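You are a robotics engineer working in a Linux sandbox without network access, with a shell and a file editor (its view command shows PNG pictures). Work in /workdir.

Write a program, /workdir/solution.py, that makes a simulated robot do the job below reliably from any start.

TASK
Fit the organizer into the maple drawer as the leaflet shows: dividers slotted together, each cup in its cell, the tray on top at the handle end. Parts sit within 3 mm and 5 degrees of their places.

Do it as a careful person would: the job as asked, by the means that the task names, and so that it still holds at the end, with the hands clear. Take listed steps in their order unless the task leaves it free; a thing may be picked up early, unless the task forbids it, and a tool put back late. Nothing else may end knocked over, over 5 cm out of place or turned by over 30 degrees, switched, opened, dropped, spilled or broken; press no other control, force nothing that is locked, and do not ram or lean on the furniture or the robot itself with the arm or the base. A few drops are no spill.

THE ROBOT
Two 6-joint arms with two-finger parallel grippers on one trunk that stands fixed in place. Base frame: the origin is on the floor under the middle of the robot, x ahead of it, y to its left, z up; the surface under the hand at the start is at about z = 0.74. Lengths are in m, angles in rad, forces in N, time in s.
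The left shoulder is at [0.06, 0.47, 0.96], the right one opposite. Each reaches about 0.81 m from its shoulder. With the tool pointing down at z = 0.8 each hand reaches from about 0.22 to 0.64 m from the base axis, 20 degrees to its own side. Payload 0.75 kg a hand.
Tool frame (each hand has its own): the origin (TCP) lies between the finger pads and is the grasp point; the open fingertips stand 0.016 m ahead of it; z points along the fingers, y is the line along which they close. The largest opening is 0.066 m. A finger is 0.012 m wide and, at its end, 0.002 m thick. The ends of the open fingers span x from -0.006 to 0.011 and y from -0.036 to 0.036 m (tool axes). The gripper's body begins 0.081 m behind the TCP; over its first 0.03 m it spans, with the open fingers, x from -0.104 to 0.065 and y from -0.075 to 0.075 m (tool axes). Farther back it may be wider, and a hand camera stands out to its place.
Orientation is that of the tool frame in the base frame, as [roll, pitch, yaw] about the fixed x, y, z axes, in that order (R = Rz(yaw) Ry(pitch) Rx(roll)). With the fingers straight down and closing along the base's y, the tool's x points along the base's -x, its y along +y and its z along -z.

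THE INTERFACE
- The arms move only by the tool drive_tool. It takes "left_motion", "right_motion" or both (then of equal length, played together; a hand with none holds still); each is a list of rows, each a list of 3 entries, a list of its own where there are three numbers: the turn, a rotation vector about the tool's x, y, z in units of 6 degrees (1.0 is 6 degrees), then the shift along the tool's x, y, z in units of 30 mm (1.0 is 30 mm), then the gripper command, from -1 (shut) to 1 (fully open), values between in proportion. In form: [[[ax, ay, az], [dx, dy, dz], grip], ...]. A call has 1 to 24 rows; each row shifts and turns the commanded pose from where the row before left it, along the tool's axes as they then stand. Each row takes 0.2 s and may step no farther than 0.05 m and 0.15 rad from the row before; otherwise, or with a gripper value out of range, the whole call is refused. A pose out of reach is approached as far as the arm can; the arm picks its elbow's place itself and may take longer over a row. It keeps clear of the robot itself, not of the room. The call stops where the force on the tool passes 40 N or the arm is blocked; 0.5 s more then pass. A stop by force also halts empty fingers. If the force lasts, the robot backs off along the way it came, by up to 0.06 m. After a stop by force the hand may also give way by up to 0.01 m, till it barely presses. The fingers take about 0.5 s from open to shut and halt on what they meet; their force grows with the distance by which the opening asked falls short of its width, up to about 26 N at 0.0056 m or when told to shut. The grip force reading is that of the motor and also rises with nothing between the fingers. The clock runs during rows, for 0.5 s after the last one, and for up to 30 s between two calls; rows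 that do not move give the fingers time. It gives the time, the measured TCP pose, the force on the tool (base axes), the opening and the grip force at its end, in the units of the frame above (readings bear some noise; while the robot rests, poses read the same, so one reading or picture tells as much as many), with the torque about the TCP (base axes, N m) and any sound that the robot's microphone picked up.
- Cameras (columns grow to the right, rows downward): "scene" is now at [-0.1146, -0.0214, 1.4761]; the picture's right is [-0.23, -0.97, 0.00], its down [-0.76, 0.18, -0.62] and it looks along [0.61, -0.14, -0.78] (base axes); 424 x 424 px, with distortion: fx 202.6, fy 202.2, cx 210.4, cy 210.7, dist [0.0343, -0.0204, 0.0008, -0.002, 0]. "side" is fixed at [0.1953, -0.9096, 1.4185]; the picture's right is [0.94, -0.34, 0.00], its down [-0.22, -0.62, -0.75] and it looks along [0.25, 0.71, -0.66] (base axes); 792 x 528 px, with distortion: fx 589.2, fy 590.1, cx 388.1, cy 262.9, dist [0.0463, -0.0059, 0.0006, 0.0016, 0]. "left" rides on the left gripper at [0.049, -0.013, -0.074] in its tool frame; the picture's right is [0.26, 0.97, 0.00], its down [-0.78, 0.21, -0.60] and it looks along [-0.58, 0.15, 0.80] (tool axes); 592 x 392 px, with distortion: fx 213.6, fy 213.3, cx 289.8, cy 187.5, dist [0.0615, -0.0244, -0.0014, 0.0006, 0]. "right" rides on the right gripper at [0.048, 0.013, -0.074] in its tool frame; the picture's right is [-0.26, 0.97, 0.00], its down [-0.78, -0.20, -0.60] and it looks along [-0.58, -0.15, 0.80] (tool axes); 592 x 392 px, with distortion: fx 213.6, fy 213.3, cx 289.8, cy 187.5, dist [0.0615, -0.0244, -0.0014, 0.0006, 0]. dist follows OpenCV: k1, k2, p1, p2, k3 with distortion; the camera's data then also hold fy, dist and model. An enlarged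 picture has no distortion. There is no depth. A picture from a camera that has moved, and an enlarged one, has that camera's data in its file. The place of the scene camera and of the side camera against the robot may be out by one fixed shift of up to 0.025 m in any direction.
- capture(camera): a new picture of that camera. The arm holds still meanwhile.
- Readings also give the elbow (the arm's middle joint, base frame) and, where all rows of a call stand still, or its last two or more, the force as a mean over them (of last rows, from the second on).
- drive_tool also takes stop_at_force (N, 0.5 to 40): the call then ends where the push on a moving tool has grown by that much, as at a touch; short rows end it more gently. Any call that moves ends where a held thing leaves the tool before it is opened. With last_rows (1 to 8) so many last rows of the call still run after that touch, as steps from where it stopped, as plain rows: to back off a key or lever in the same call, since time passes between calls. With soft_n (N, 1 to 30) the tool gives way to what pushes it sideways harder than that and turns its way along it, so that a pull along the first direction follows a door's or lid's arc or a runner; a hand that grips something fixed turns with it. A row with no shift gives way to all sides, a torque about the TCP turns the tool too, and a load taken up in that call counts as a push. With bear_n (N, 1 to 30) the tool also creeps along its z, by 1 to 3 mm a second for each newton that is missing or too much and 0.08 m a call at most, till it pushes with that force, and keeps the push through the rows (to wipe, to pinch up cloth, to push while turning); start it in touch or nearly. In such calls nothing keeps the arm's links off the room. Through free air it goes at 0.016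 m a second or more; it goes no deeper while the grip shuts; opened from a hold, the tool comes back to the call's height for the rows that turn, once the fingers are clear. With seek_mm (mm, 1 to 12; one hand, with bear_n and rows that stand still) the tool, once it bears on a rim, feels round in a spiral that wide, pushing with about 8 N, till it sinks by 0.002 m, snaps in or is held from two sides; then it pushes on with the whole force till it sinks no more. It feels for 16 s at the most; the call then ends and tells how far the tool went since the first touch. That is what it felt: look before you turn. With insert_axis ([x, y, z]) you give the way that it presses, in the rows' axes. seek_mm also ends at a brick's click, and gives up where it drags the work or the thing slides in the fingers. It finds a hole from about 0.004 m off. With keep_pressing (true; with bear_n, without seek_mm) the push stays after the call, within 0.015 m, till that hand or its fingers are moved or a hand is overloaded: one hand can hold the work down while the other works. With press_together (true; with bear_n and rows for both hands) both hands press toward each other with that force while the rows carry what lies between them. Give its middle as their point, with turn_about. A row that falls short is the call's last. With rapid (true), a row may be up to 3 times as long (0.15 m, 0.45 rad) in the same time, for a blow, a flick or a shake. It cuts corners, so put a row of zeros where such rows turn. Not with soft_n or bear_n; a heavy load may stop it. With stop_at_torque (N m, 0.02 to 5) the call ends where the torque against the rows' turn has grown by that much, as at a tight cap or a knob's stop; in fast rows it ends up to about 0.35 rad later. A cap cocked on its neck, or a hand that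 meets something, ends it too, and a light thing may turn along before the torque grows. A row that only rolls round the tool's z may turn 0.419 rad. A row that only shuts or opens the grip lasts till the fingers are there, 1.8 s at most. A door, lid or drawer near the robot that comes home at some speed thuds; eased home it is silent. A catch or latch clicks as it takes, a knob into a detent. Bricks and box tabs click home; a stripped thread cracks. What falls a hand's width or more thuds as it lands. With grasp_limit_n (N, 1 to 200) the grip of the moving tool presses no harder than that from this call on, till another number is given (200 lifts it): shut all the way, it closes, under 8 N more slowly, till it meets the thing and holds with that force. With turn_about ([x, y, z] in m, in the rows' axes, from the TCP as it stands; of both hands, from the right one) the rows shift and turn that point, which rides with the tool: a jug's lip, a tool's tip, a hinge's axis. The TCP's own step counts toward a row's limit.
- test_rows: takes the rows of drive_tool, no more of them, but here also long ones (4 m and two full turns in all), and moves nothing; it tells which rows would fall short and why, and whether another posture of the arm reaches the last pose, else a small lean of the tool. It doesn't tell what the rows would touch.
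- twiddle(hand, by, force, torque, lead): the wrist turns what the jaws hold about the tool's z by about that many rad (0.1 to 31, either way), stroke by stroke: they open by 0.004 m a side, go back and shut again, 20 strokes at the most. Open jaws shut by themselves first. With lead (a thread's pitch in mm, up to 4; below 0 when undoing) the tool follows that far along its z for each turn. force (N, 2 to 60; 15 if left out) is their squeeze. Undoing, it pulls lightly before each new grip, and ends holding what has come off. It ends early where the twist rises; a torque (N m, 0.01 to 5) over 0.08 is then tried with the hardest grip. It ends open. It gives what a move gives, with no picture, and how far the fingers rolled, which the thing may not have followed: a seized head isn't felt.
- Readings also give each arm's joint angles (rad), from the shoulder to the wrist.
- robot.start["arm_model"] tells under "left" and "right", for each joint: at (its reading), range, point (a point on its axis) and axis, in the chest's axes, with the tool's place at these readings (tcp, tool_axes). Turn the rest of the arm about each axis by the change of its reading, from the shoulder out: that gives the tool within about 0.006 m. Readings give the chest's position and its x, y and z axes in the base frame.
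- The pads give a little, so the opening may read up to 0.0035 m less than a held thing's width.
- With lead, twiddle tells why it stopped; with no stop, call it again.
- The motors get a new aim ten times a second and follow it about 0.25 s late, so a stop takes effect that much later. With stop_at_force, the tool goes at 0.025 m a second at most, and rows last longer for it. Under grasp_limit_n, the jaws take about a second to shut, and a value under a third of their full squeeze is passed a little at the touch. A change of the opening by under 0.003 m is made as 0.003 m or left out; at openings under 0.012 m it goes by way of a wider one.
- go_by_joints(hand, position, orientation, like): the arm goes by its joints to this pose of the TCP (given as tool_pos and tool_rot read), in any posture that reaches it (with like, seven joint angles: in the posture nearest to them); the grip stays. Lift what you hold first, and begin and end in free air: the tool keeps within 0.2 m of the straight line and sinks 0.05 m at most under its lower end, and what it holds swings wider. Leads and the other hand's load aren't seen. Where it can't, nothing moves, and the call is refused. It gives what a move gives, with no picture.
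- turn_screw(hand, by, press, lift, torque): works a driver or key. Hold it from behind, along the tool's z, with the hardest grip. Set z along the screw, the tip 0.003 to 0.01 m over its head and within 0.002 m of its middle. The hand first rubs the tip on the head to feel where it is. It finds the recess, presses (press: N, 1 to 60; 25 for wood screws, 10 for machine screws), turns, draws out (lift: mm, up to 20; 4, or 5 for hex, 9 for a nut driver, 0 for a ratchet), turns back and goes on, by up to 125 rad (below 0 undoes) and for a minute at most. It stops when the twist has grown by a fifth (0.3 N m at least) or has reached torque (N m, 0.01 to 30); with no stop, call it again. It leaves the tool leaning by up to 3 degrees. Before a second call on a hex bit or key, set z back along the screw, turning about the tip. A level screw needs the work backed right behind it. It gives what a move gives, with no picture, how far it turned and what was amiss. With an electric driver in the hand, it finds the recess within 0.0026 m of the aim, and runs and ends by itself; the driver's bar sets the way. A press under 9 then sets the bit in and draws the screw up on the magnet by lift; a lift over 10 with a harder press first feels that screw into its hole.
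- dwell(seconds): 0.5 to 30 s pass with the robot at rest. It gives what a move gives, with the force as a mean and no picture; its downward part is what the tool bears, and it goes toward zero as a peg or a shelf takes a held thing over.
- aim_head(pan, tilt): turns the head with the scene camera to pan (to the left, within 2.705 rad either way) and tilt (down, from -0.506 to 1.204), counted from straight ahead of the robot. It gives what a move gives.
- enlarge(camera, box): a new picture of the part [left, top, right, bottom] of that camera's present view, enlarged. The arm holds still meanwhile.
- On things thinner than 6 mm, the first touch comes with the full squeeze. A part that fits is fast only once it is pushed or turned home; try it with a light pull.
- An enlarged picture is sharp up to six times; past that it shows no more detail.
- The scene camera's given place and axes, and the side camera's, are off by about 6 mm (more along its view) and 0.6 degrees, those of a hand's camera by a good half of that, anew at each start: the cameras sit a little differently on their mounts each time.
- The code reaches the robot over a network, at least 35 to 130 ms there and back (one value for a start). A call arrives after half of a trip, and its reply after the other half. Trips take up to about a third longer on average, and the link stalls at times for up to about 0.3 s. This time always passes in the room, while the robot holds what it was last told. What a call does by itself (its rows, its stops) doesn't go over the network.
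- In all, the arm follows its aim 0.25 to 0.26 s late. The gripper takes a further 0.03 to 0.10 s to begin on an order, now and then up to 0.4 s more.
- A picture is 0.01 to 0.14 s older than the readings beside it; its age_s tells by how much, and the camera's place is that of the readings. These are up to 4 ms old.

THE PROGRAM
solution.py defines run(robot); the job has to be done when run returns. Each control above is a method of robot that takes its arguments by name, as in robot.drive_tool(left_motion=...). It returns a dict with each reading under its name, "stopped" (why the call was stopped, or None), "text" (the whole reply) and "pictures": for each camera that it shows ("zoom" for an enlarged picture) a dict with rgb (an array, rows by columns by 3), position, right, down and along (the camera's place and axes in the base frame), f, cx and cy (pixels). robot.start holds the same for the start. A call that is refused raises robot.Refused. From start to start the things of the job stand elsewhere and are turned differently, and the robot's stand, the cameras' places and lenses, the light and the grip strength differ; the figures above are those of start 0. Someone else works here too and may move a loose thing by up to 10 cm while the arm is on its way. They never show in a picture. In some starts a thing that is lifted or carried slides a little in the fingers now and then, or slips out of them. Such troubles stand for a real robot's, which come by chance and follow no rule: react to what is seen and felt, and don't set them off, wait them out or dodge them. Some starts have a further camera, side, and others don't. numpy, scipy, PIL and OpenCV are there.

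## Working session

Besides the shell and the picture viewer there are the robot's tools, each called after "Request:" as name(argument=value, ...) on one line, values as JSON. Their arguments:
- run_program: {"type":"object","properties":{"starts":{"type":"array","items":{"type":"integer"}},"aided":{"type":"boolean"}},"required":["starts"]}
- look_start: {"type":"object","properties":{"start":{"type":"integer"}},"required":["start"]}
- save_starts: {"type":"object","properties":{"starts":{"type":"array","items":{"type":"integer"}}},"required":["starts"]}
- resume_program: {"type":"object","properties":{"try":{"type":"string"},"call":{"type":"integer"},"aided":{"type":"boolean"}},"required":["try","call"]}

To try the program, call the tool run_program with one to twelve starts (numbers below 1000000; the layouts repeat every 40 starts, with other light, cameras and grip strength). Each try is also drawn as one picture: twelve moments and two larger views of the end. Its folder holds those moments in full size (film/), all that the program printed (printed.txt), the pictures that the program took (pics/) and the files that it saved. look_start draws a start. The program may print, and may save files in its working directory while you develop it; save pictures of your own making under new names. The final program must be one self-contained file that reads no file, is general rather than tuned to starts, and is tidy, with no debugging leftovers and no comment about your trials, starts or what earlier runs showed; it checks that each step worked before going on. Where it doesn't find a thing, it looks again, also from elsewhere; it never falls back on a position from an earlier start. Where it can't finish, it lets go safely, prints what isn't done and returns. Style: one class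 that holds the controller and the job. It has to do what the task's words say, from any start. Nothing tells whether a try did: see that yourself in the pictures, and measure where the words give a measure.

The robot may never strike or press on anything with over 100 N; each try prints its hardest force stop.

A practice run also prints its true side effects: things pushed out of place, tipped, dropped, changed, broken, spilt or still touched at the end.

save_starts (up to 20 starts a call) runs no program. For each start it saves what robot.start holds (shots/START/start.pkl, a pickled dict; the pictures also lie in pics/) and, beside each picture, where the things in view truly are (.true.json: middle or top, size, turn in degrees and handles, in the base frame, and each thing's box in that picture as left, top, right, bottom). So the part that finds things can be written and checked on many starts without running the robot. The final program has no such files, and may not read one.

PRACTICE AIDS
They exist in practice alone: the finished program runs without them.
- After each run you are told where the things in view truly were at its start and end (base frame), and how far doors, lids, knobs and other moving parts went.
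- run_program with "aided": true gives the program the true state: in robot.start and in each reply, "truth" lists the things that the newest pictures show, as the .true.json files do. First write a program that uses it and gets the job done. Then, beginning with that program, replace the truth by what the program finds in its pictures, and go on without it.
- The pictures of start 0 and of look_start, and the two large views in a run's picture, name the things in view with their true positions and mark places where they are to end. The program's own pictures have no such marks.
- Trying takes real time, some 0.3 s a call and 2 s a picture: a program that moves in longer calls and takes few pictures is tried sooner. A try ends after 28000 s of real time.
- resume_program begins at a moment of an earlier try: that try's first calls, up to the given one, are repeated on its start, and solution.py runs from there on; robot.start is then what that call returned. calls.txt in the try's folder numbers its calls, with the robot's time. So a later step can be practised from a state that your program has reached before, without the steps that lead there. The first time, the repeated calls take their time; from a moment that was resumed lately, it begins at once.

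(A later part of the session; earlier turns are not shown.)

```bash
cd /workdir; cat src/a_geom.py src/b_vision.py
```

```text
"""Fit the organizer into the maple drawer: dividers, cups, then the tray.

The parts are known by their drawings. Their edges are matched in the pictures,
and one Kalman filter keeps their poses together with the errors of the cameras
and of the arms' joints. Every step is planned on that estimate and then checked.
"""
from collections import Counter
from contextlib import suppress
from copy import deepcopy
from functools import cache, partial
from itertools import product
from types import SimpleNamespace as Record

import cv2
import numpy as np
from scipy.spatial import cKDTree
from scipy.spatial.transform import Rotation

MM = 1e-3
DEG = np.pi / 180
UP = np.array([0.0, 0.0, 1.0])
HANDS = ("left", "right")
PARTNER = dict(zip(HANDS, HANDS[::-1]))
TABLE_Z = 0.74
WORK_AREA = np.array([(0.22, 0.82), (-0.76, 0.58)])


# ---------------------------------------------------------------- rigid motions

def rot(vector):
    return Rotation.from_rotvec(vector).as_matrix()


def rotvec(matrix):
    return Rotation.from_matrix(matrix).as_rotvec()


def frame(position=(0, 0, 0), axes=np.eye(3)):
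    pose = np.eye(4)
    pose[:3, :3], pose[:3, 3] = axes, position
    return pose


def flat(x, y, z, yaw=0.0):
    return frame((x, y, z), rot(UP * yaw))


def inv(pose):
    return frame(-pose[:3, :3].T @ pose[:3, 3], pose[:3, :3].T)


def apply(pose, points):
    """Points carried by a pose, or by each of a stack of poses."""
    shift = pose[:3, 3] if pose.ndim == 2 else pose[..., None, :3, 3]
    return np.asarray(points) @ np.swapaxes(pose[..., :3, :3], -1, -2) + shift


def nudge(pose, twist):
    """The pose shifted, and turned about its own origin, in base axes."""
    return frame(pose[:3, 3] + twist[:3], rot(twist[3:]) @ pose[:3, :3])


def offset(start, end):
    """The twist that nudges one pose onto another."""
    return np.r_[end[:3, 3] - start[:3, 3], rotvec(end[:3, :3] @ start[:3, :3].T)]


def lifted(pose, height):
    return frame(UP * height) @ pose


def adjoint(pose):
    """Carries a twist from the pose's own frame to the base frame."""
    axes = pose[:3, :3]
    return np.block([[axes, np.cross(pose[:3, 3], axes.T).T], [np.zeros((3, 3)), axes]])


def spread(shift, turn):
    """Six standard deviations from millimetres and degrees."""
    return np.r_[np.ones(3) * shift * MM, np.ones(3) * turn * DEG]


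def eased(count):
    """Shares of a way, one for each of so many rows, with a soft start and end."""
    share = np.arange(1, count + 1) / count
    return share - 0.7 * np.sin(2 * np.pi * share) / (2 * np.pi)


def curve(controls, shares):
    """Points on the cubic Bezier curve with these four control points."""
    power = np.arange(4)
    return ([1, 3, 3, 1] * shares[:, None] ** power * (1 - shares[:, None]) ** power[::-1]) @ controls


# ---------------------------------------------------------------- the parts' drawings (mm)

TABLE, MAPLE, WALNUT, WHITE, BLUE = range(5)
# Brightness, yellowness and blueness of each material's side and top, against the table's.
LOOKS = np.array([
    [[0.0, 0.0, 0.0], [0.0, 0.0, 0.0]],
    [[-0.15, 0.09, -0.19], [0.45, 0.08, 0.0]],
    [[-1.0, -0.02, 0.05], [-0.2, -0.04, 0.09]],
    [[0.15, 0.02, 0.33], [0.7, 0.03, 0.23]],
    [[-0.6, 0.0, 1.37], [-0.05, 0.01, 1.02]]])
LOOK_SPREAD = np.array([0.45, 0.07, 0.3])
# The bounds within which a material's look lies.
TINTS = {
    MAPLE: ([-0.8, 0.04, -0.5], [1.5, 0.25, 0.15]),
    WALNUT: ([-2.5, -0.2, -0.3], [-0.15, -0.02, 0.35]),
    WHITE: ([-0.35, -0.04, 0.12], [1.5, 0.08, 0.6]),
    BLUE: ([-2.0, -0.08, 0.55], [0.6, 0.09, 3.0])}


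def solid(boxes, filleted=False):
    """A shape made of boxes (x, y and z spans, material, radii of the x, y and z edges). Filleted hollows show no edge."""
    spans = np.array([box[:3] for box in boxes], float) * MM
    low, high = spans.min(2), spans.max(2)
    edges = []
    for lo, hi, box in zip(low, high, boxes):
        for a, one, two in product(range(3), (-1, 1), (-1, 1)):
            along, b, c = np.roll(np.eye(3), -a, 0)
            b, c = b * one, c * two
            corner = np.where(b + c > 0, hi, lo) * (1 - along)
            points = corner + np.arange(lo[a] + 1.5 * MM, hi[a] - 1.4 * MM, MM)[:, None] * along
            probes = points[:, None, None] + 0.2 * MM * np.array([b + c, b - c, c - b, -b - c])[:, None]
            filled = ((probes > low) & (probes < high)).all(3).any(2).sum(1)
            trim = max(box[4][:a] + box[4][a + 1:]) * MM
            keep = np.isin(filled, 1 if filleted else (1, 3)) & (points[:, a] > low[:, a].min() + trim) & (points[:, a] < high[:, a].max() - trim)
            rest = np.tile(np.r_[along, b, c, len(edges)], (len(points), 1))
            edges.append(np.c_[points, rest, (filled == 1) * box[4][a] * MM][keep])
    edges = np.vstack(edges)
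    return Record(low=low, high=high, material=np.array([box[3] for box in boxes]), boxes=boxes,
                  points=edges[:, :3], along=edges[:, 3:6], faces=edges[:, 6:12].reshape(-1, 2, 3),
                  edge=edges[:, 12].astype(int), taper=np.zeros((len(edges), 3)), radius=edges[:, 13],
                  corners=np.array(list(product(*zip(low.min(0), high.max(0))))))


def slotted(half, slots):
    """The spans that slots of 7 mm leave of a length."""
    ends = [-half] + [slot + side for slot in slots for side in (-3.5, 3.5)] + [half]
    return list(zip(ends[::2], ends[1::2]))


def tub(a, b, height, wall, floor, draft, material, radii):
    """An open box whose sides stand in by `draft` at the foot."""
    boxes = [((wall - a, a - wall), (wall - b, b - wall), (0, floor))]
    for s in (-1, 1):
        boxes += [((-a, a), (s * b, s * (b - wall)), (0, height)),
                  ((s * a, s * (a - wall)), (wall - b, b - wall), (0, height))]
    shape = solid([(*box, material, radii) for box in boxes], filleted=draft > 0)
    shape.taper = draft * (1 - shape.points[:, 2:] / (height * MM)) / [a, b, np.inf]
    return shape


def drawer_shape():
    boxes = [((-154, 154), (-104, 104), (0, 8))]
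    for s in (-1, 1):
        boxes += [((-162, 162), (104 * s, 112 * s), (0, 71.5)), ((154 * s, 162 * s), (-104, 104), (0, 71.5))]
        boxes += [(x, (99.8 * s, 104 * s), (8, 48)) for x in slotted(154, CROSS_SLOTS)]
        boxes += [((149.8 * s, 154 * s), y, (8, 48)) for y in slotted(99.8, LONG_SLOTS)]
    front = [((-180.5, -162), (-125, 125), (0, 100), WHITE, (2.2, 2.2, 2.2)), ((-217, -205), (-60, 60), (45.5, 57.5), WHITE, (6, 6, 6))]
    return solid([(*box, MAPLE, EASED) for box in boxes] + front)


def divider_shape(half, slots, whole, notched):
    boxes = [((-half, half), (-3, 3), whole)] + [(x, (-3, 3), notched) for x in slotted(half, slots)]
    return solid([(*box, WALNUT, EASED) for box in boxes])


def rack_shape():
    boxes = [((-150, 150), (-85, 85), (0, 6))]
    boxes += [((64 * s, 76 * s), y, (6, 20)) for s in (-1, 1) for y in slotted(85, RACK_SLOTS)]
    return solid([(*box, MAPLE, EASED) for box in boxes])


EASED = (0.6, 0.6, 0.6)
LONG_SLOTS, CROSS_SLOTS, RACK_SLOTS = (-35, 35), (20, 85), (-63, -21, 21, 63)
SHAPES = {
    "drawer": drawer_shape(),
    "rack": rack_shape(),
    "long": divider_shape(153.5, CROSS_SLOTS, (0, 20), (20, 40)),
    "cross": divider_shape(103.5, LONG_SLOTS, (20, 40), (0, 20)),
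    "white": tub(28, 28, 60, 3, 2.5, 2, WHITE, (1, 1, 6)),
    "blue": tub(28, 28, 60, 3, 2.5, 2, BLUE, (1, 1, 6)),
    "tray": tub(28, 103, 22, 4, 4.5, 0, WALNUT, (1.3, 1.3, 2))}


# ---------------------------------------------------------------- pictures

# The shares of its edges that pictures must show: to keep a thing that is hard to see, to measure it,
# to take it as found, and to search no further.
FAINT, CONFIRMED, FOUND, SURE = 0.3, 0.45, 0.62, 0.75
SUNK = 3 * MM


def camera_pose(picture):
    return frame(picture["position"], rot(rotvec(np.array([picture["right"], picture["down"], picture["along"]], float).T)))


def make_view(picture):
    """A picture without distortion, with its gradients and its colours in log terms."""
    rgb, f = np.ascontiguousarray(picture["rgb"]), picture["f"]
    free = np.ones(rgb.shape[:2], np.uint8)
    if "dist" in picture:
        lens, ideal = (np.array([[f, 0, picture["cx"]], [0, fy, picture["cy"]], [0, 0, 1]]) for fy in (picture["fy"], f))
        maps = cv2.initUndistortRectifyMap(lens, np.array(picture["dist"], float), None, ideal, rgb.shape[1::-1], cv2.CV_32FC1)
        rgb = cv2.remap(rgb, *maps, cv2.INTER_CUBIC, borderMode=cv2.BORDER_REPLICATE)
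        free = cv2.erode(cv2.remap(free, *maps, cv2.INTER_NEAREST), np.ones((3, 3)))
    smooth = cv2.GaussianBlur(rgb.astype(np.float32), (0, 0), 0.8)
    red, green, blue = np.log(smooth + 8).transpose(2, 0, 1)
    bright = (red + green + blue) / 3
    # Shade warms every colour; the terms in `bright` take that out.
    look = np.dstack([bright, green - (red + blue) / 2 + 0.06 * bright, blue - red - 0.45 * bright])
    return Record(rgb=rgb, f=f, centre=np.array([picture["cx"], picture["cy"]]), free=free, pose=camera_pose(picture),
                  gx=cv2.Sobel(smooth, -1, 1, 0) / 8, gy=cv2.Sobel(smooth, -1, 0, 1) / 8, look=look)


def stitch(tiles):
    """Enlarged pictures of one camera, joined into one."""
    f = np.mean([tile["f"] for tile in tiles])
    centres = np.array([[tile["cx"], tile["cy"]] for tile in tiles])
    centre = centres.max(0)
    size = (centre - centres.min(0) + tiles[0]["rgb"].shape[1::-1]).astype(int)
    rgb = np.zeros((size[1], size[0], 3), np.uint8)
    for tile, own in zip(tiles, centres):
        scale = f / tile["f"]
        cv2.warpAffine(np.ascontiguousarray(tile["rgb"]), np.c_[np.eye(2) * scale, centre - scale * own],
                       tuple(size.tolist()), rgb, cv2.INTER_LINEAR, cv2.BORDER_TRANSPARENT)
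    return dict(tiles[0], rgb=rgb, f=f, cx=centre[0], cy=centre[1])


def project(view, points):
    """The pixels and depths of points."""
    local = apply(inv(view.pose), points)
    return view.centre + view.f * local[..., :2] / np.maximum(local[..., 2:], MM), local[..., 2]


def sample(image, pixels):
    return cv2.remap(image, pixels.astype(np.float32), None, cv2.INTER_LINEAR)


def cast(view, pixels, bodies, favourite, shrink=0.0):
    """What the pixels would show: depth, material, face and whether that face looks up.

    The favourite body still shows where it is reckoned to be sunk a little into another."""
    rays = np.c_[(pixels - view.centre) / view.f, np.ones(len(pixels))] @ view.pose[:3, :3].T
    every = np.arange(len(rays))
    depth, material = np.full(len(rays), 9.0), np.full(len(rays), TABLE)
    face, top = np.full(len(rays), -1), np.ones(len(rays), int)
    for k, (shape, pose) in enumerate(bodies):
        eye, way = apply(inv(pose), view.pose[:3, 3]), (rays @ pose[:3, :3])[:, None] + 1e-12
        ends = (shape.low + shrink - eye) / way, (shape.high - shrink - eye) / way
        entry = np.minimum(*ends)
        reach = entry.max(2)
        reach[(reach > np.maximum(*ends).min(2)) | (reach < 0)] = np.inf
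        box = reach.argmin(1)
        reach = reach[every, box] + SUNK * (k != favourite)
        hit = reach < depth
        axis = entry[every, box].argmax(1)[hit]
        depth[hit], material[hit] = reach[hit], shape.material[box[hit]]
        face[hit], top[hit] = 3 * k + axis, np.abs(pose[2, axis]) > 0.7
    return depth, material, face, top


def pick(record, keep):
    return Record(**{name: values[keep] for name, values in vars(record).items()})


def join(records):
    return Record(**{name: np.concatenate([vars(record)[name] for record in records]) for name in vars(records[0])})


def spaced(view, points, along, gap):
    """Those points of straight edges that lie in the free part of a view, some pixels apart."""
    pixel, depth = project(view, points)
    tangent = project(view, points + along * MM)[0] - pixel
    step = np.linalg.norm(tangent, axis=1) + 1e-9
    keep = (depth > 0.03) & (pixel > 4).all(1) & (pixel < np.array(view.free.shape[::-1]) - 5).all(1)
    keep[keep] = view.free[pixel[keep, 1].astype(int), pixel[keep, 0].astype(int)]
    keep &= np.diff(np.cumsum(step * keep) // gap, prepend=-1) > 0
    return pick(Record(index=np.arange(len(points)), point=points, pixel=pixel, depth=depth,
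                       normal=tangent[:, ::-1] * [-1, 1] / step[:, None]), keep)


def outline(view, bodies, k, gap=8, clean=True):
    """The visible edges of one of the bodies, each with the change of colour expected across it."""
    shape, pose = bodies[k]
    e = spaced(view, apply(pose, shape.points), shape.along @ pose[:3, :3].T, gap)
    e = pick(e, cast(view, e.pixel, bodies, k, 0.05 * MM)[0] > e.depth - 0.1 * MM)
    across = np.vstack([e.pixel + side * e.normal for side in (-2, -0.3, 0.3, 2)])
    depth, material, face, top = (values.reshape(4, -1) for values in cast(view, across, bodies, k))
    jumps = np.diff(depth, axis=0)
    jump = np.sign(jumps[1]) * (np.abs(jumps[1]) > np.abs(jumps[::2]).max(0) + SUNK + MM)
    e.sides, e.edge = material[[0, 3]].T, shape.edge[e.index]
    e.change = LOOKS[material[3], top[3]] - LOOKS[material[0], top[0]]
    e.change[:, 0] -= 0.4 * jump * ~e.change.any(1)
    keep = e.change.any(1)
    if clean:
        keep &= (face[0] == face[1]) & (face[2] == face[3]) & (material[0] == material[1]) & (material[2] == material[3])
    # A rounded edge shows where the line of sight grazes it, or else at its middle.
    faces, radius = shape.faces[e.index] @ pose[:3, :3].T, shape.radius[e.index]
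    facing = np.einsum("nfi,ni->nf", faces, view.pose[:3, 3] - e.point)
    grazed = facing.prod(1) < 0
    share = np.where(grazed[:, None], np.abs(facing[:, ::-1]), 1.0)
    share /= np.linalg.norm(share, axis=1, keepdims=True)
    e.point = apply(pose, (shape.points * (1 - shape.taper))[e.index]) + np.einsum("n,nf,nfi->ni", radius, share - 1, faces)
    e.pixel = project(view, e.point)[0]
    return pick(e, keep & (grazed | (radius < 2.5 * MM)))


def agreement(seen, expected):
    """How well a change of colour agrees with the expected one, from -1 to 1."""
    seen, expected = seen / LOOK_SPREAD, expected / LOOK_SPREAD
    return (seen * expected).sum(-1) / np.sqrt(((seen ** 2).sum(-1) + 0.01) * ((expected ** 2).sum(-1) + 0.25))


def edges_near(view, e, reach, keep):
    """For each edge point, the likeliest edges across it in the picture: distances and weights."""
    steps = np.arange(-reach - 3, reach + 4)
    normal, tangent = e.normal[:, None], e.normal[:, None, ::-1] * [1, -1]
    line = e.pixel[:, None] + steps[:, None] * normal
    gx, gy, look, free = (np.mean([sample(image, line + side * tangent) for side in (-3, -1, 1, 3)], 0)
                          for image in (view.gx, view.gy, view.look, view.free.astype(np.float32)))
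    across, along = (np.linalg.norm(gx * way[..., :1] + gy * way[..., 1:], axis=2) for way in (normal, tangent))
    before, here, after = across[:, 2:-4], across[:, 3:-3], across[:, 4:-2]
    peak = (here > before) & (here >= after) & (free[:, 1:-5] > 0.99) & (free[:, 5:-1] > 0.99)
    distance = steps[3:-3] + peak * 0.5 * (before - after) / np.minimum(before - 2 * here + after, -1e-6)
    colour = agreement(look[:, 5:-1] - look[:, 1:-5], e.change[:, None])
    weight = (peak * here ** 2 / (here ** 2 + 12) * np.exp(-0.5 * (along[:, 3:-3] / (0.25 * here + 0.7)) ** 2)
              / (1 + np.exp(0.6 - 6 * colour)))
    best = np.argsort(-weight, 1)[:, :keep]
    return np.take_along_axis(distance, best, 1), np.take_along_axis(weight, best, 1)


def slots_shown(view, divider, others):
    """How well a picture bears out a divider's slots: above zero for, below zero against."""
    shape, e = divider[0], outline(view, [divider, *others], 0, 5)
    e = pick(e, (shape.along[e.index, 0] == 0) & (np.abs(shape.points[e.index, 0]) < shape.high.max() - 5 * MM))
    if not len(e.index):
        return 0.0
    weight = edges_near(view, e, int(np.clip(3 * MM * view.f / e.depth.mean(), 2, 20)), 1)[1][:, 0]
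    _, edge, size = np.unique(e.edge, return_inverse=True, return_counts=True)
    return (weight - 0.25) @ size[edge] ** -0.5


def sight(views, bodies, root, state, limit):
    """The edge points of the first bodies in all views, how they move with the state, and the pictures' edges near them."""
    parts = []
    for v, (view, twists) in enumerate(zip(views, root)):
        moved = [(shape, nudge(pose, own @ state)) for (shape, pose), own in zip(bodies, twists)] + bodies[len(twists):]
        for k, own in enumerate(twists):
            e = outline(view, moved, k)
            count, pair = len(e.index), v * len(twists) + k
            if count:
                pull = np.c_[e.normal * view.f, -(e.normal * (e.pixel - view.centre)).sum(1)] / e.depth[:, None] @ view.pose[:3, :3].T
                e.gain = np.c_[pull, np.cross(e.point - moved[k][1][:3, 3], pull)] @ own
                doubt = np.percentile(np.linalg.norm(e.gain, axis=1), 80)
                e.distance, e.weight = edges_near(view, e, int(np.clip(3 * min(doubt, limit) + 3, 5, 70)), 5 if limit > 5 else 3)
                e.pair, e.doubt, e.edge = np.full(count, pair), np.full(count, doubt), e.edge + 1000 * pair
                e.noise = (0.2 * MM * view.f / e.depth) ** 2
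                parts.append(e)
    return join(parts) if parts else None


def match(e, state, limit, starts):
    """Slides edge points onto the pictures' edges, from several starts, within `limit` pixels."""
    gain, unit, wide = e.gain, np.eye(len(state)), np.minimum(e.doubt, limit)
    _, edge, size = np.unique(e.edge, return_inverse=True, return_counts=True)
    share = size[edge] ** -0.5
    moves = np.random.default_rng(0).normal(size=(starts if wide.max() > 1.2 else 1, len(state))) * (wide / e.doubt).min()
    moves[0] = 0
    for blur in np.maximum(np.outer(0.75 ** np.arange(13), np.maximum(0.35 * wide, 1)), np.sqrt(0.8 + e.noise)):
        miss = e.distance - (moves @ gain.T)[..., None]
        odds = e.weight * np.exp(-0.5 * (miss / blur[:, None]) ** 2)
        trust = share / (odds.sum(2) + 0.1) / blur ** 2
        stiffness = (gain.T * (odds.sum(2) * trust)[:, None]) @ gain + unit
        push = ((odds * miss).sum(2) * trust) @ gain - state - moves
        moves = moves + 1.3 * np.linalg.solve(stiffness, push[..., None])[..., 0]
    merit = (np.log1p(odds.max(2) / 0.1) - 0.7) @ share - 0.5 * ((state + moves) ** 2).sum(1)
    results = []
    for k in np.argsort(-merit):
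        if len(results) < 3 and all(np.abs(gain @ (moves[k] - other.move)).max() > 4 for other in results):
            chosen = np.arange(len(gain)), odds[k].argmax(1)
            good = odds[k][chosen] / (odds[k][chosen] + 0.1)
            count, shown = np.bincount(e.pair), np.bincount(e.pair, good > 0.6)
            # The points of one edge share their errors, so each edge counts as two readings.
            trust = good / (0.16 + np.bincount(edge, good)[edge] / 2 * (0.06 + e.noise)) * ((shown > CONFIRMED * count) | (count < 10))[e.pair]
            information = gain.T * trust @ gain + unit
            found = state + np.linalg.solve(information, gain.T * trust @ e.distance[chosen] - state)
            results.append(Record(state=found, move=moves[k], merit=merit[k], information=information, edges=e, good=good > 0.6))
    return results


def fit(views, bodies, root, reach):
    """The state that best lays the first bodies' edges on those of all the pictures.

    In each view each of these bodies is nudged by root[view, body] @ state; the state is a priori a unit normal."""
    beam = [Record(state=np.zeros(root.shape[-1]))]
    for limit, starts, keep in ((reach, 64, 3), (min(reach, 5), 16, 2), (1.5, 1, 1), (1.0, 1, 1)):
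        sights = [(sight(views, bodies, root, guess.state, limit), guess.state) for guess in beam]
        results = sorted((result for e, state in sights if e for result in match(e, state, limit, starts)), key=lambda result: -result.merit)
        if not results:
            return None
        beam = [result for result in results[:keep] if result.merit > results[0].merit - 30]
    best, pairs = beam[0], root.shape[:2]
    best.count, good = (np.bincount(best.edges.pair, values, np.prod(pairs)).reshape(pairs) for values in (None, best.good))
    best.share = good / np.maximum(best.count, 1)
    return best
```

```bash
cd /workdir; cat src/b_wsearch.py src/c_arm.py
```

```text
def overhead(view, known, material, grid=3 * MM):
    """The changes of colour and of a material's tint, by direction, as they would be seen looking straight down."""
    eye, axes = view.pose[:3, 3], np.array([[0, -1, 0], [-1, 0, 0], [0, 0, -1.0]])
    (near, far), (right, left) = WORK_AREA + [-0.3, 0.4]
    above = Record(pose=frame(eye, axes), f=(eye[2] - TABLE_Z) / grid, centre=np.array([left - eye[1], far - eye[0]]) / grid)
    above.free = np.ones((int((far - near) / grid), int((left - right) / grid)), np.uint8)
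    pixels = np.dstack(np.indices(above.free.shape)[::-1])
    ground = eye + np.dstack([(pixels - above.centre) / above.f, above.free]) * (eye[2] - TABLE_Z) @ axes
    source = project(view, ground)[0]
    free = cv2.erode(sample(view.free * (view.rgb.max(2) > 0), source), np.ones((5, 5)))
    look = sample(cv2.GaussianBlur(view.look, (0, 0), 0.6), source)
    table = (free > 0) & (np.abs(ground[..., :2] - WORK_AREA.mean(1)) < 0.4 * np.ptp(WORK_AREA, axis=1)).all(2)
    look -= np.median(look[table], 0) if table.any() else 0
    tint = cv2.inRange(look, *map(np.array, TINTS[material])) / 255
    look = cv2.GaussianBlur(np.dstack([look / LOOK_SPREAD, tint]).astype(np.float32), (0, 0), 0.7)
    for shape, pose in known:
        cv2.fillConvexPoly(free, cv2.convexHull(project(above, apply(pose, shape.points))[0].astype(np.int32)), 0)
    steps = [1.5 * np.array([np.cos(turn), np.sin(turn)]) for turn in np.arange(16) * np.pi / 8]
    above.changes = np.array([sample(look, pixels + step) - sample(look, pixels - step) for step in steps]) * free[..., None]
    above.changes[..., :3] /= np.sqrt((above.changes[..., :3] ** 2).sum(3, keepdims=True) + 0.15)
    above.material = material
    return above


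def scan(view, group, area, turns, reach=30):
    """Scores and level poses, within an area, at which a group of bodies that stand together may be."""
    windows = np.lib.stride_tricks.sliding_window_view(view.changes, (2 * reach + 1,) * 2, (1, 2))
    height = np.mean([apply(pose, shape.corners)[:, 2].max() for shape, pose in group])
    grid = (view.pose[2, 3] - TABLE_Z - 0.7 * height) / view.f
    span = 2 * reach * grid
    cells = [(low + high + span * np.arange(1 - count, count, 2)) / 2 for low, high in area for count in [np.ceil((high - low) / span)]]
    found = []
    for x, y, yaws in product(*cells, np.array_split(turns, max(int(np.ptp(turns) / 0.35), 1))):
        middle = flat(x, y, TABLE_Z, yaws.mean())
        e = join([outline(view, [(shape, middle @ pose) for shape, pose in group], k, 3, clean=False) for k in range(len(group))])
        e = pick(e, slice(None, None, len(e.point) // 130 + 1))
        change = e.change / LOOK_SPREAD
        change /= np.sqrt((change ** 2).sum(1, keepdims=True) + 0.25)
        change = np.c_[change, np.diff((e.sides == view.material).astype(int))].astype(np.float32)
        for yaw in yaws if len(change) else ():
            u, v = np.round(project(view, apply(flat(x, y, TABLE_Z, yaw) @ inv(middle), e.point))[0].T).astype(int) - reach
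            way = np.round((np.arctan2(*e.normal.T[::-1]) - yaw + yaws.mean()) * 8 / np.pi).astype(int) % 16
            score = np.tensordot(change, windows[way, v.clip(0, windows.shape[1] - 1), u.clip(0, windows.shape[2] - 1)], 2)
            row, column = np.unravel_index(score.argmax(), score.shape)
            found.append((score.max() / len(change), flat(x - (row - reach) * grid, y - (column - reach) * grid, TABLE_Z, yaw)))
    return found


def spots(found, count=4, each=5):
    """The best of scored poses, without near repeats, in bunches by their place."""
    bunches = []
    for score, pose in sorted(found, key=lambda entry: -entry[0])[:150]:
        bunch = next((bunch for bunch in bunches if np.linalg.norm(bunch.poses[0][:3, 3] - pose[:3, 3]) < 0.06), None)
        if bunch is None:
            bunches.append(Record(score=score, poses=[pose]))
        elif score > 0.75 * bunch.score and all(np.abs(offset(pose, other) / spread(20, 15)).max() > 1 for other in bunch.poses):
            bunch.poses.append(pose)
    return [bunch.poses[:each] for bunch in bunches[:count]]


# ---------------------------------------------------------------- arms

JOINTS = [0, 1, 3, 4, 5, 6]
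FINGERTIP = np.array([5, 0, 16]) * MM
FULL_OPENING = 0.066
BENT = 0.5  # the elbow's least angle


def links(chain, angles):
    """How each of the six links has moved from where it is with all joints at zero."""
    turns = rot((angles[..., None] * chain.axes).reshape(-1, 3)).reshape(*angles.shape, 3, 3)
    poses = np.zeros((*angles.shape, 4, 4))
    poses[..., :3, :3], poses[..., 3, 3] = turns, 1
    poses[..., :3, 3] = chain.points - (turns @ chain.points[..., None])[..., 0]
    for k in range(1, 6):
        poses[..., k, :, :] = poses[..., k - 1, :, :] @ poses[..., k, :, :]
    return poses


def forward(chain, angles):
    return links(chain, angles)[..., 5, :, :] @ chain.tool


def screws(chain, angles):
    """The joints' axes as twists about the base frame's origin, in columns."""
    poses = links(chain, angles)
    axes = (poses[:, :3, :3] @ chain.axes[..., None])[..., 0]
    return np.c_[np.cross(apply(poses, chain.points[:, None])[:, 0], axes), axes].T


def make_chain(model, chest):
    axes, points, angles, limits = (np.array(model[key])[JOINTS] for key in ("axis", "point", "at", "range"))
    chain = Record(axes=axes / np.linalg.norm(axes, axis=1, keepdims=True), points=points + chest)
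    back = links(chain, -angles)
    return Record(axes=(back[:, :3, :3] @ chain.axes[..., None])[..., 0], limits=limits,
                  points=apply(back, chain.points[:, None])[:, 0],
                  tool=back[5] @ frame(model["tcp"] + chest, rot(rotvec(np.transpose(model["tool_axes"])))))


def inverse(chain, poses):
    """The joint angles, elbow up, for tool poses; the elbow is straight where they are out of reach."""
    shoulder, elbow, wrist = chain.points[[1, 2, 4]]
    motion = (poses @ inv(chain.tool)).reshape(-1, 4, 4)
    x, y, z = (apply(motion, wrist[None])[:, 0] - shoulder).T
    upper, lower = elbow - shoulder, wrist - elbow
    a, b = np.linalg.norm(upper), np.linalg.norm(lower)
    bend = np.arccos(np.clip((x * x + y * y + z * z - a * a - b * b) / (2 * a * b), -1, 1))
    rise = np.arctan2(np.hypot(x, y), z) - np.arctan2(b * np.sin(bend), a + b * np.cos(bend))
    angles = np.zeros((len(motion), 6))
    angles[:, 0] = np.arctan2(y, x) * np.sign(chain.axes[0, 2])
    angles[:, 1] = rise - np.arctan2(upper[0], upper[2])
    angles[:, 2] = rise + bend - np.arctan2(lower[0], lower[2]) - angles[:, 1]
    basis = np.c_[chain.axes[3], chain.axes[4], np.cross(chain.axes[3], chain.axes[4])]
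    rest = basis.T @ np.swapaxes(links(chain, angles)[:, 2, :3, :3], 1, 2) @ motion[:, :3, :3] @ basis
    angles[:, 3] = np.arctan2(rest[:, 1, 0], -rest[:, 2, 0])
    angles[:, 4] = np.arccos(np.clip(rest[:, 0, 0], -1, 1))
    angles[:, 5] = np.arctan2(rest[:, 0, 1], rest[:, 0, 2]) * np.sign(chain.axes[5] @ chain.axes[3])
    return angles.reshape(*poses.shape[:-2], 6)


def strain(chain, angles):
    """How awkward a posture is; infinite near the ends of the joints' travel or of the reach."""
    low, high = chain.limits.T + np.outer([1, -1], [0.08, 0.04, 0.08, 0.08, 0.08, 0.08])
    low[2], low[3], high[3], low[4] = BENT, -2.0, 2.0, 0.25
    cost = (np.maximum(1.0 - angles[..., 2], 0) / 0.35) ** 2 + 0.3 * angles[..., 3] ** 2 + 4 * np.maximum(np.abs(angles[..., 5]) - 2.6, 0) ** 2
    return np.where(((angles > low) & (angles < high)).all(-1), cost, np.inf)


def wedge(near, far, gap=6):
    """Points on the hull of two rectangles (x span, y span, z), given in mm."""
    ends = np.array([[[x, y, z] for x in xs for y in ys] for xs, ys, z in (near, far)], float).reshape(2, 2, 2, 3)
    counts = [int(np.linalg.norm(np.diff(ends, axis=k), axis=-1).max() / gap) + 2 for k in range(3)]
    grid = np.array(list(product(*(np.linspace(0, 1, count) for count in counts))))
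    weights = np.stack([1 - grid, grid], 2)[(grid % 1 == 0).any(1)]
    return np.einsum("na,nb,nc,abci->ni", weights[:, 0], weights[:, 1], weights[:, 2], ends) * MM


FINGER = [wedge(((0, 10), (0, 2), 16), ((-11, 17), (3, 14), -13), 7),
          wedge(((-11, 17), (3, 14), -13), ((-23, 24), (6, 26), -42), 11),
          wedge(((-26, 27), (6, 27), -42), ((-28, 29), (8, 28), -78), 15)]
PALM = [wedge(((-21, 21), (-77, 77), -78), ((-21, 21), (-77, 77), -104), 16),
        wedge(((-39, 33), (-30, 30), -87), ((-39, 25), (-30, 30), -220), 25),
        wedge(((-104, -96), (-22, 22), -95), ((-114, -39), (-22, 22), -122), 20),
        wedge(((-114, -39), (-22, 22), -122), ((-85, -39), (-22, 22), -142), 25)]
LENS = wedge(((50, 60), (3, 23), -69), ((36, 68), (3, 23), -90), 15)


def gripper(hand, opening):
    """The gripper's convex pieces as points in the tool's frame."""
    fingers = [(piece + [0, opening / 2, 0]) * [1, side, 1] for piece in FINGER for side in (-1, 1)]
    return fingers + PALM + [LENS * [1, 1 if hand == "right" else -1, 1]]


def gripper_points(hand, opening):
    """The gripper's points and the room that each is to be given."""
    points = np.vstack(gripper(hand, opening))
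    return points, np.interp(points[:, 2], [-0.08, 0.0], [8 * MM, 2 * MM])


def limbs(chain, angles):
    """Points along the middle of the upper arm and the forearm."""
    poses = links(chain, angles)
    shoulder, elbow, wrist = (apply(poses[..., k, :, :], chain.points[k:k + 1]) for k in (1, 2, 4))
    share = np.linspace(0, 1, 8)[:, None]
    return np.concatenate([shoulder + share * (elbow - shoulder), elbow + share * (wrist - elbow)], -2)


def pointing(position, target, roll=0.0):
    """The tool's pose with its fingers toward a target."""
    way = np.subtract(target, position)
    axis = np.cross(-UP, way)
    lean = axis / np.linalg.norm(axis) * np.arctan2(np.linalg.norm(axis), -way[2])
    return frame(position, rot(lean) @ np.diag([-1.0, 1, -1]) @ rot(UP * roll))


def distance(points, bodies, far=0.03):
    """Each point's distance from the nearest body, negative inside, and `far` at the most."""
    columns = points.reshape(-1, 3).T.astype(np.float32, order="C")
    result = np.full(columns.shape[1], far)
    for shape, pose in bodies:
        back, lows, highs = inv(pose).astype(np.float32), shape.low[..., None].astype(np.float32), shape.high[..., None].astype(np.float32)
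        local = back[:3, :3] @ columns + back[:3, 3:]
        near = ((local > lows.min(0) - far) & (local < highs.max(0) + far)).all(0)
        local, best = local.compress(near, 1), result[near]
        for low, high in zip(lows, highs):
            out = np.maximum(low - local, local - high)
            best = np.minimum(best, np.sqrt((np.maximum(out, 0) ** 2).sum(0)) + np.minimum(out.max(0), 0))
        result[near] = best
    return result.reshape(points.shape[:-1])


def block(x, y, z):
    return Record(low=np.array([[x[0], y[0], z[0]]]), high=np.array([[x[1], y[1], z[1]]])), np.eye(4)


# ---------------------------------------------------------------- grasps and places

def make_grasps(kind):
    """Every way to hold a part: the tool's pose in the part's frame, the width held, the opening to come with, a cost."""
    x, y, z = np.eye(3)
    leans = np.arange(-50, 51, 5)
    places = []  # the fingertips' place, the closing axis, the side that the hand comes from, width, opening
    if kind in DIVIDERS:
        half = SHAPES[kind].high[:, 0].max() / MM
        for a in np.arange(-140, 141, 10):
            if abs(a) < half - 10 and all(abs(a - slot) > 9 for slot in (CROSS_SLOTS if kind == "long" else LONG_SLOTS)):
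                places.append(((a, 0, 17), y, z, 6, 26))
                if a % 20 == 0:
                    places += [((a, 0, 23), y, -z, 6, 26)] + [((a, -1.5 * s, 20), z, s * y, 40, 60) for s in (-1, 1)]
    elif kind == "drawer":
        places += [((a, 108 * s, 56), y, z, 8, 30) for a in np.arange(-120, 61, 20) for s in (-1, 1)]
        places += [((158, a, 56), x, z, 8, 30) for a in (-60, 0, 60)] + [((-171, a, 86), x, z, 18, 40) for a in (-60, 0, 60)]
    elif kind == "tray":
        for a in np.arange(-80, 81, 20):
            places += [((0, a, 9), x, z, 56, 66), ((0, a, 13), x, -z, 56, 66)]
            places += [((26 * s, a, 11), x, z, 4, 22) for s in (-1, 1)]
            places += [((14 * s, a, 11), z, s * x, 22, 44) for s in (-1, 1)]
    else:
        for across, other in ((x, y), (y, x)):
            places += [(44 * z, across, z, 55, 66), (16 * z, across, -z, 53, 66)]
            places += [(50 * z + a * other, across, z, 56, 66) for a in (-12, 0, 12)]
            places += [(44 * z + 26 * s * across + a * other, across, z, 3, 22) for s in (-1, 1) for a in (-8, 0, 8)]
            places += [(25 * z + 8 * s * other, across, s * other, 54, 66) for s in (-1, 1)]
    found = []
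    for (tip, closing, side, width, opening), flip in product(places, (-1, 1)):
        axes = np.c_[np.cross(flip * closing, -side), flip * closing, -side] @ rot(np.outer(leans * DEG, y))
        poses = np.array([frame(np.array(tip) * MM, turned) for turned in axes]) @ frame(-FINGERTIP)
        free = distance(apply(poses, gripper_points("left", opening * MM)[0]), [(SHAPES[kind], np.eye(4))], 4 * MM).min(1) > 3 * MM
        lever = np.hypot(*tip[:2]) * SHAPES[kind].corners.max() / 0.008
        cost = (leans / 40) ** 2 + (lever * MM) ** 2 + 0.5 * (width < 5) + 3 * (side[2] < 0.5) + 1.5 * (kind in CUPS and tip[2] > 48)
        found += [(pose, width * MM, opening * MM, own) for pose, own in zip(poses[free], cost[free])]
    return Record(**dict(zip(("pose", "width", "opening", "cost"), map(np.array, zip(*found)))))


def crowding(hand, few, many):
    """How much each of a few grasps by one hand (rows) is in the way of each of many by the other."""
    clouds = np.array([apply(pose, gripper_points(PARTNER[hand], opening)[0][::3]) for pose, opening in zip(many.pose, many.opening)])
    trees = [cKDTree(apply(pose, gripper_points(hand, opening)[0])) for pose, opening in zip(few.pose, few.opening)]
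    gaps = np.array([tree.query(clouds, distance_upper_bound=0.05)[0].min(1) for tree in trees]).reshape(len(trees), len(clouds))
    return np.where(gaps > 0.02, (np.maximum(0.04 - gaps, 0) / 0.015) ** 2, np.inf)


def cheapest(costs, count, limit=np.inf):
    order = np.argsort(costs)[:count]
    return order[costs[order] < limit]


def make_touches(kind, end):
    """Ways to set the shut fingertips on a divider's top near one end, in the form of grasps."""
    half = SHAPES[kind].high[:, 0].max()
    choices = np.array(list(product((0.4, 0.6, 0.8), (0, 0.3, 0.6), *[np.arange(8) * np.pi / 4] * 2)))
    poses = []
    for share, lean, way, roll in choices:
        axes = rot(lean * np.array([np.cos(way), np.sin(way), 0])) @ np.diag([-1.0, 1, -1]) @ rot(UP * roll)
        poses.append(frame((end * share * half, 0, 0.04), axes) @ frame(-FINGERTIP))
    cost = 3 * (1 - choices[:, 0]) + 4 * choices[:, 1] ** 2 + np.cos(choices[:, 3]) ** 2
    return Record(pose=np.array(poses), opening=np.zeros(len(poses)), cost=cost)


def attitudes(kind, fallen):
    """How a thing may rest on a level surface: upright, or rolled over about its length."""
    axis, step = np.eye(3)[int(kind == "tray")], 45 if kind in DIVIDERS else 90
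    last = 360 if kind == "long" else 181
    turned = [frame(axes=rot(axis * angle * DEG)) for angle in (range(0, last, step) if fallen else [0])]
    base = 0 if kind in STANDS else 3 * MM
    return [lifted(pose, base - apply(pose, SHAPES[kind].corners)[:, 2].min()) for pose in turned]


# Each part's kind and its place in the drawer, in the leaflet's order.
PLAN = {
    "first long divider": ("long", flat(0, -0.035, 0.008)),
    "second long divider": ("long", flat(0, 0.035, 0.008)),
    "first cross divider": ("cross", flat(0.085, 0, 0.008, 90 * DEG)),
    "second cross divider": ("cross", flat(0.020, 0, 0.008, 90 * DEG)),
    "white cup": ("white", flat(0.0525, 0.069, 0.008)),
    "blue cup": ("blue", flat(0.0525, -0.069, 0.008)),
    "tray": ("tray", flat(-0.100, 0, 0.048))}
DIVIDERS, CUPS = ("long", "cross"), ("white", "blue")
STANDS = {"drawer": np.array([(0.3, 0.7), (-0.35, 0.2)]), "rack": np.array([(0.3, 0.7), (0.0, 0.55)])}
HALF_TURNS = np.array([frame(0.02 * UP, rot(np.pi * axis)) @ frame(-0.02 * UP) for axis in np.eye(4)[:, 1:]])
SYMMETRY = {"drawer": 1, "rack": 1, "long": 1, "cross": 2, "white": 4, "blue": 4, "tray": 2}


def alike(kind, pose):
    """The poses in which a part looks as it does in this one."""
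    return [pose @ flat(0, 0, 0, 2 * np.pi * k / SYMMETRY[kind]) for k in range(SYMMETRY[kind])]
```

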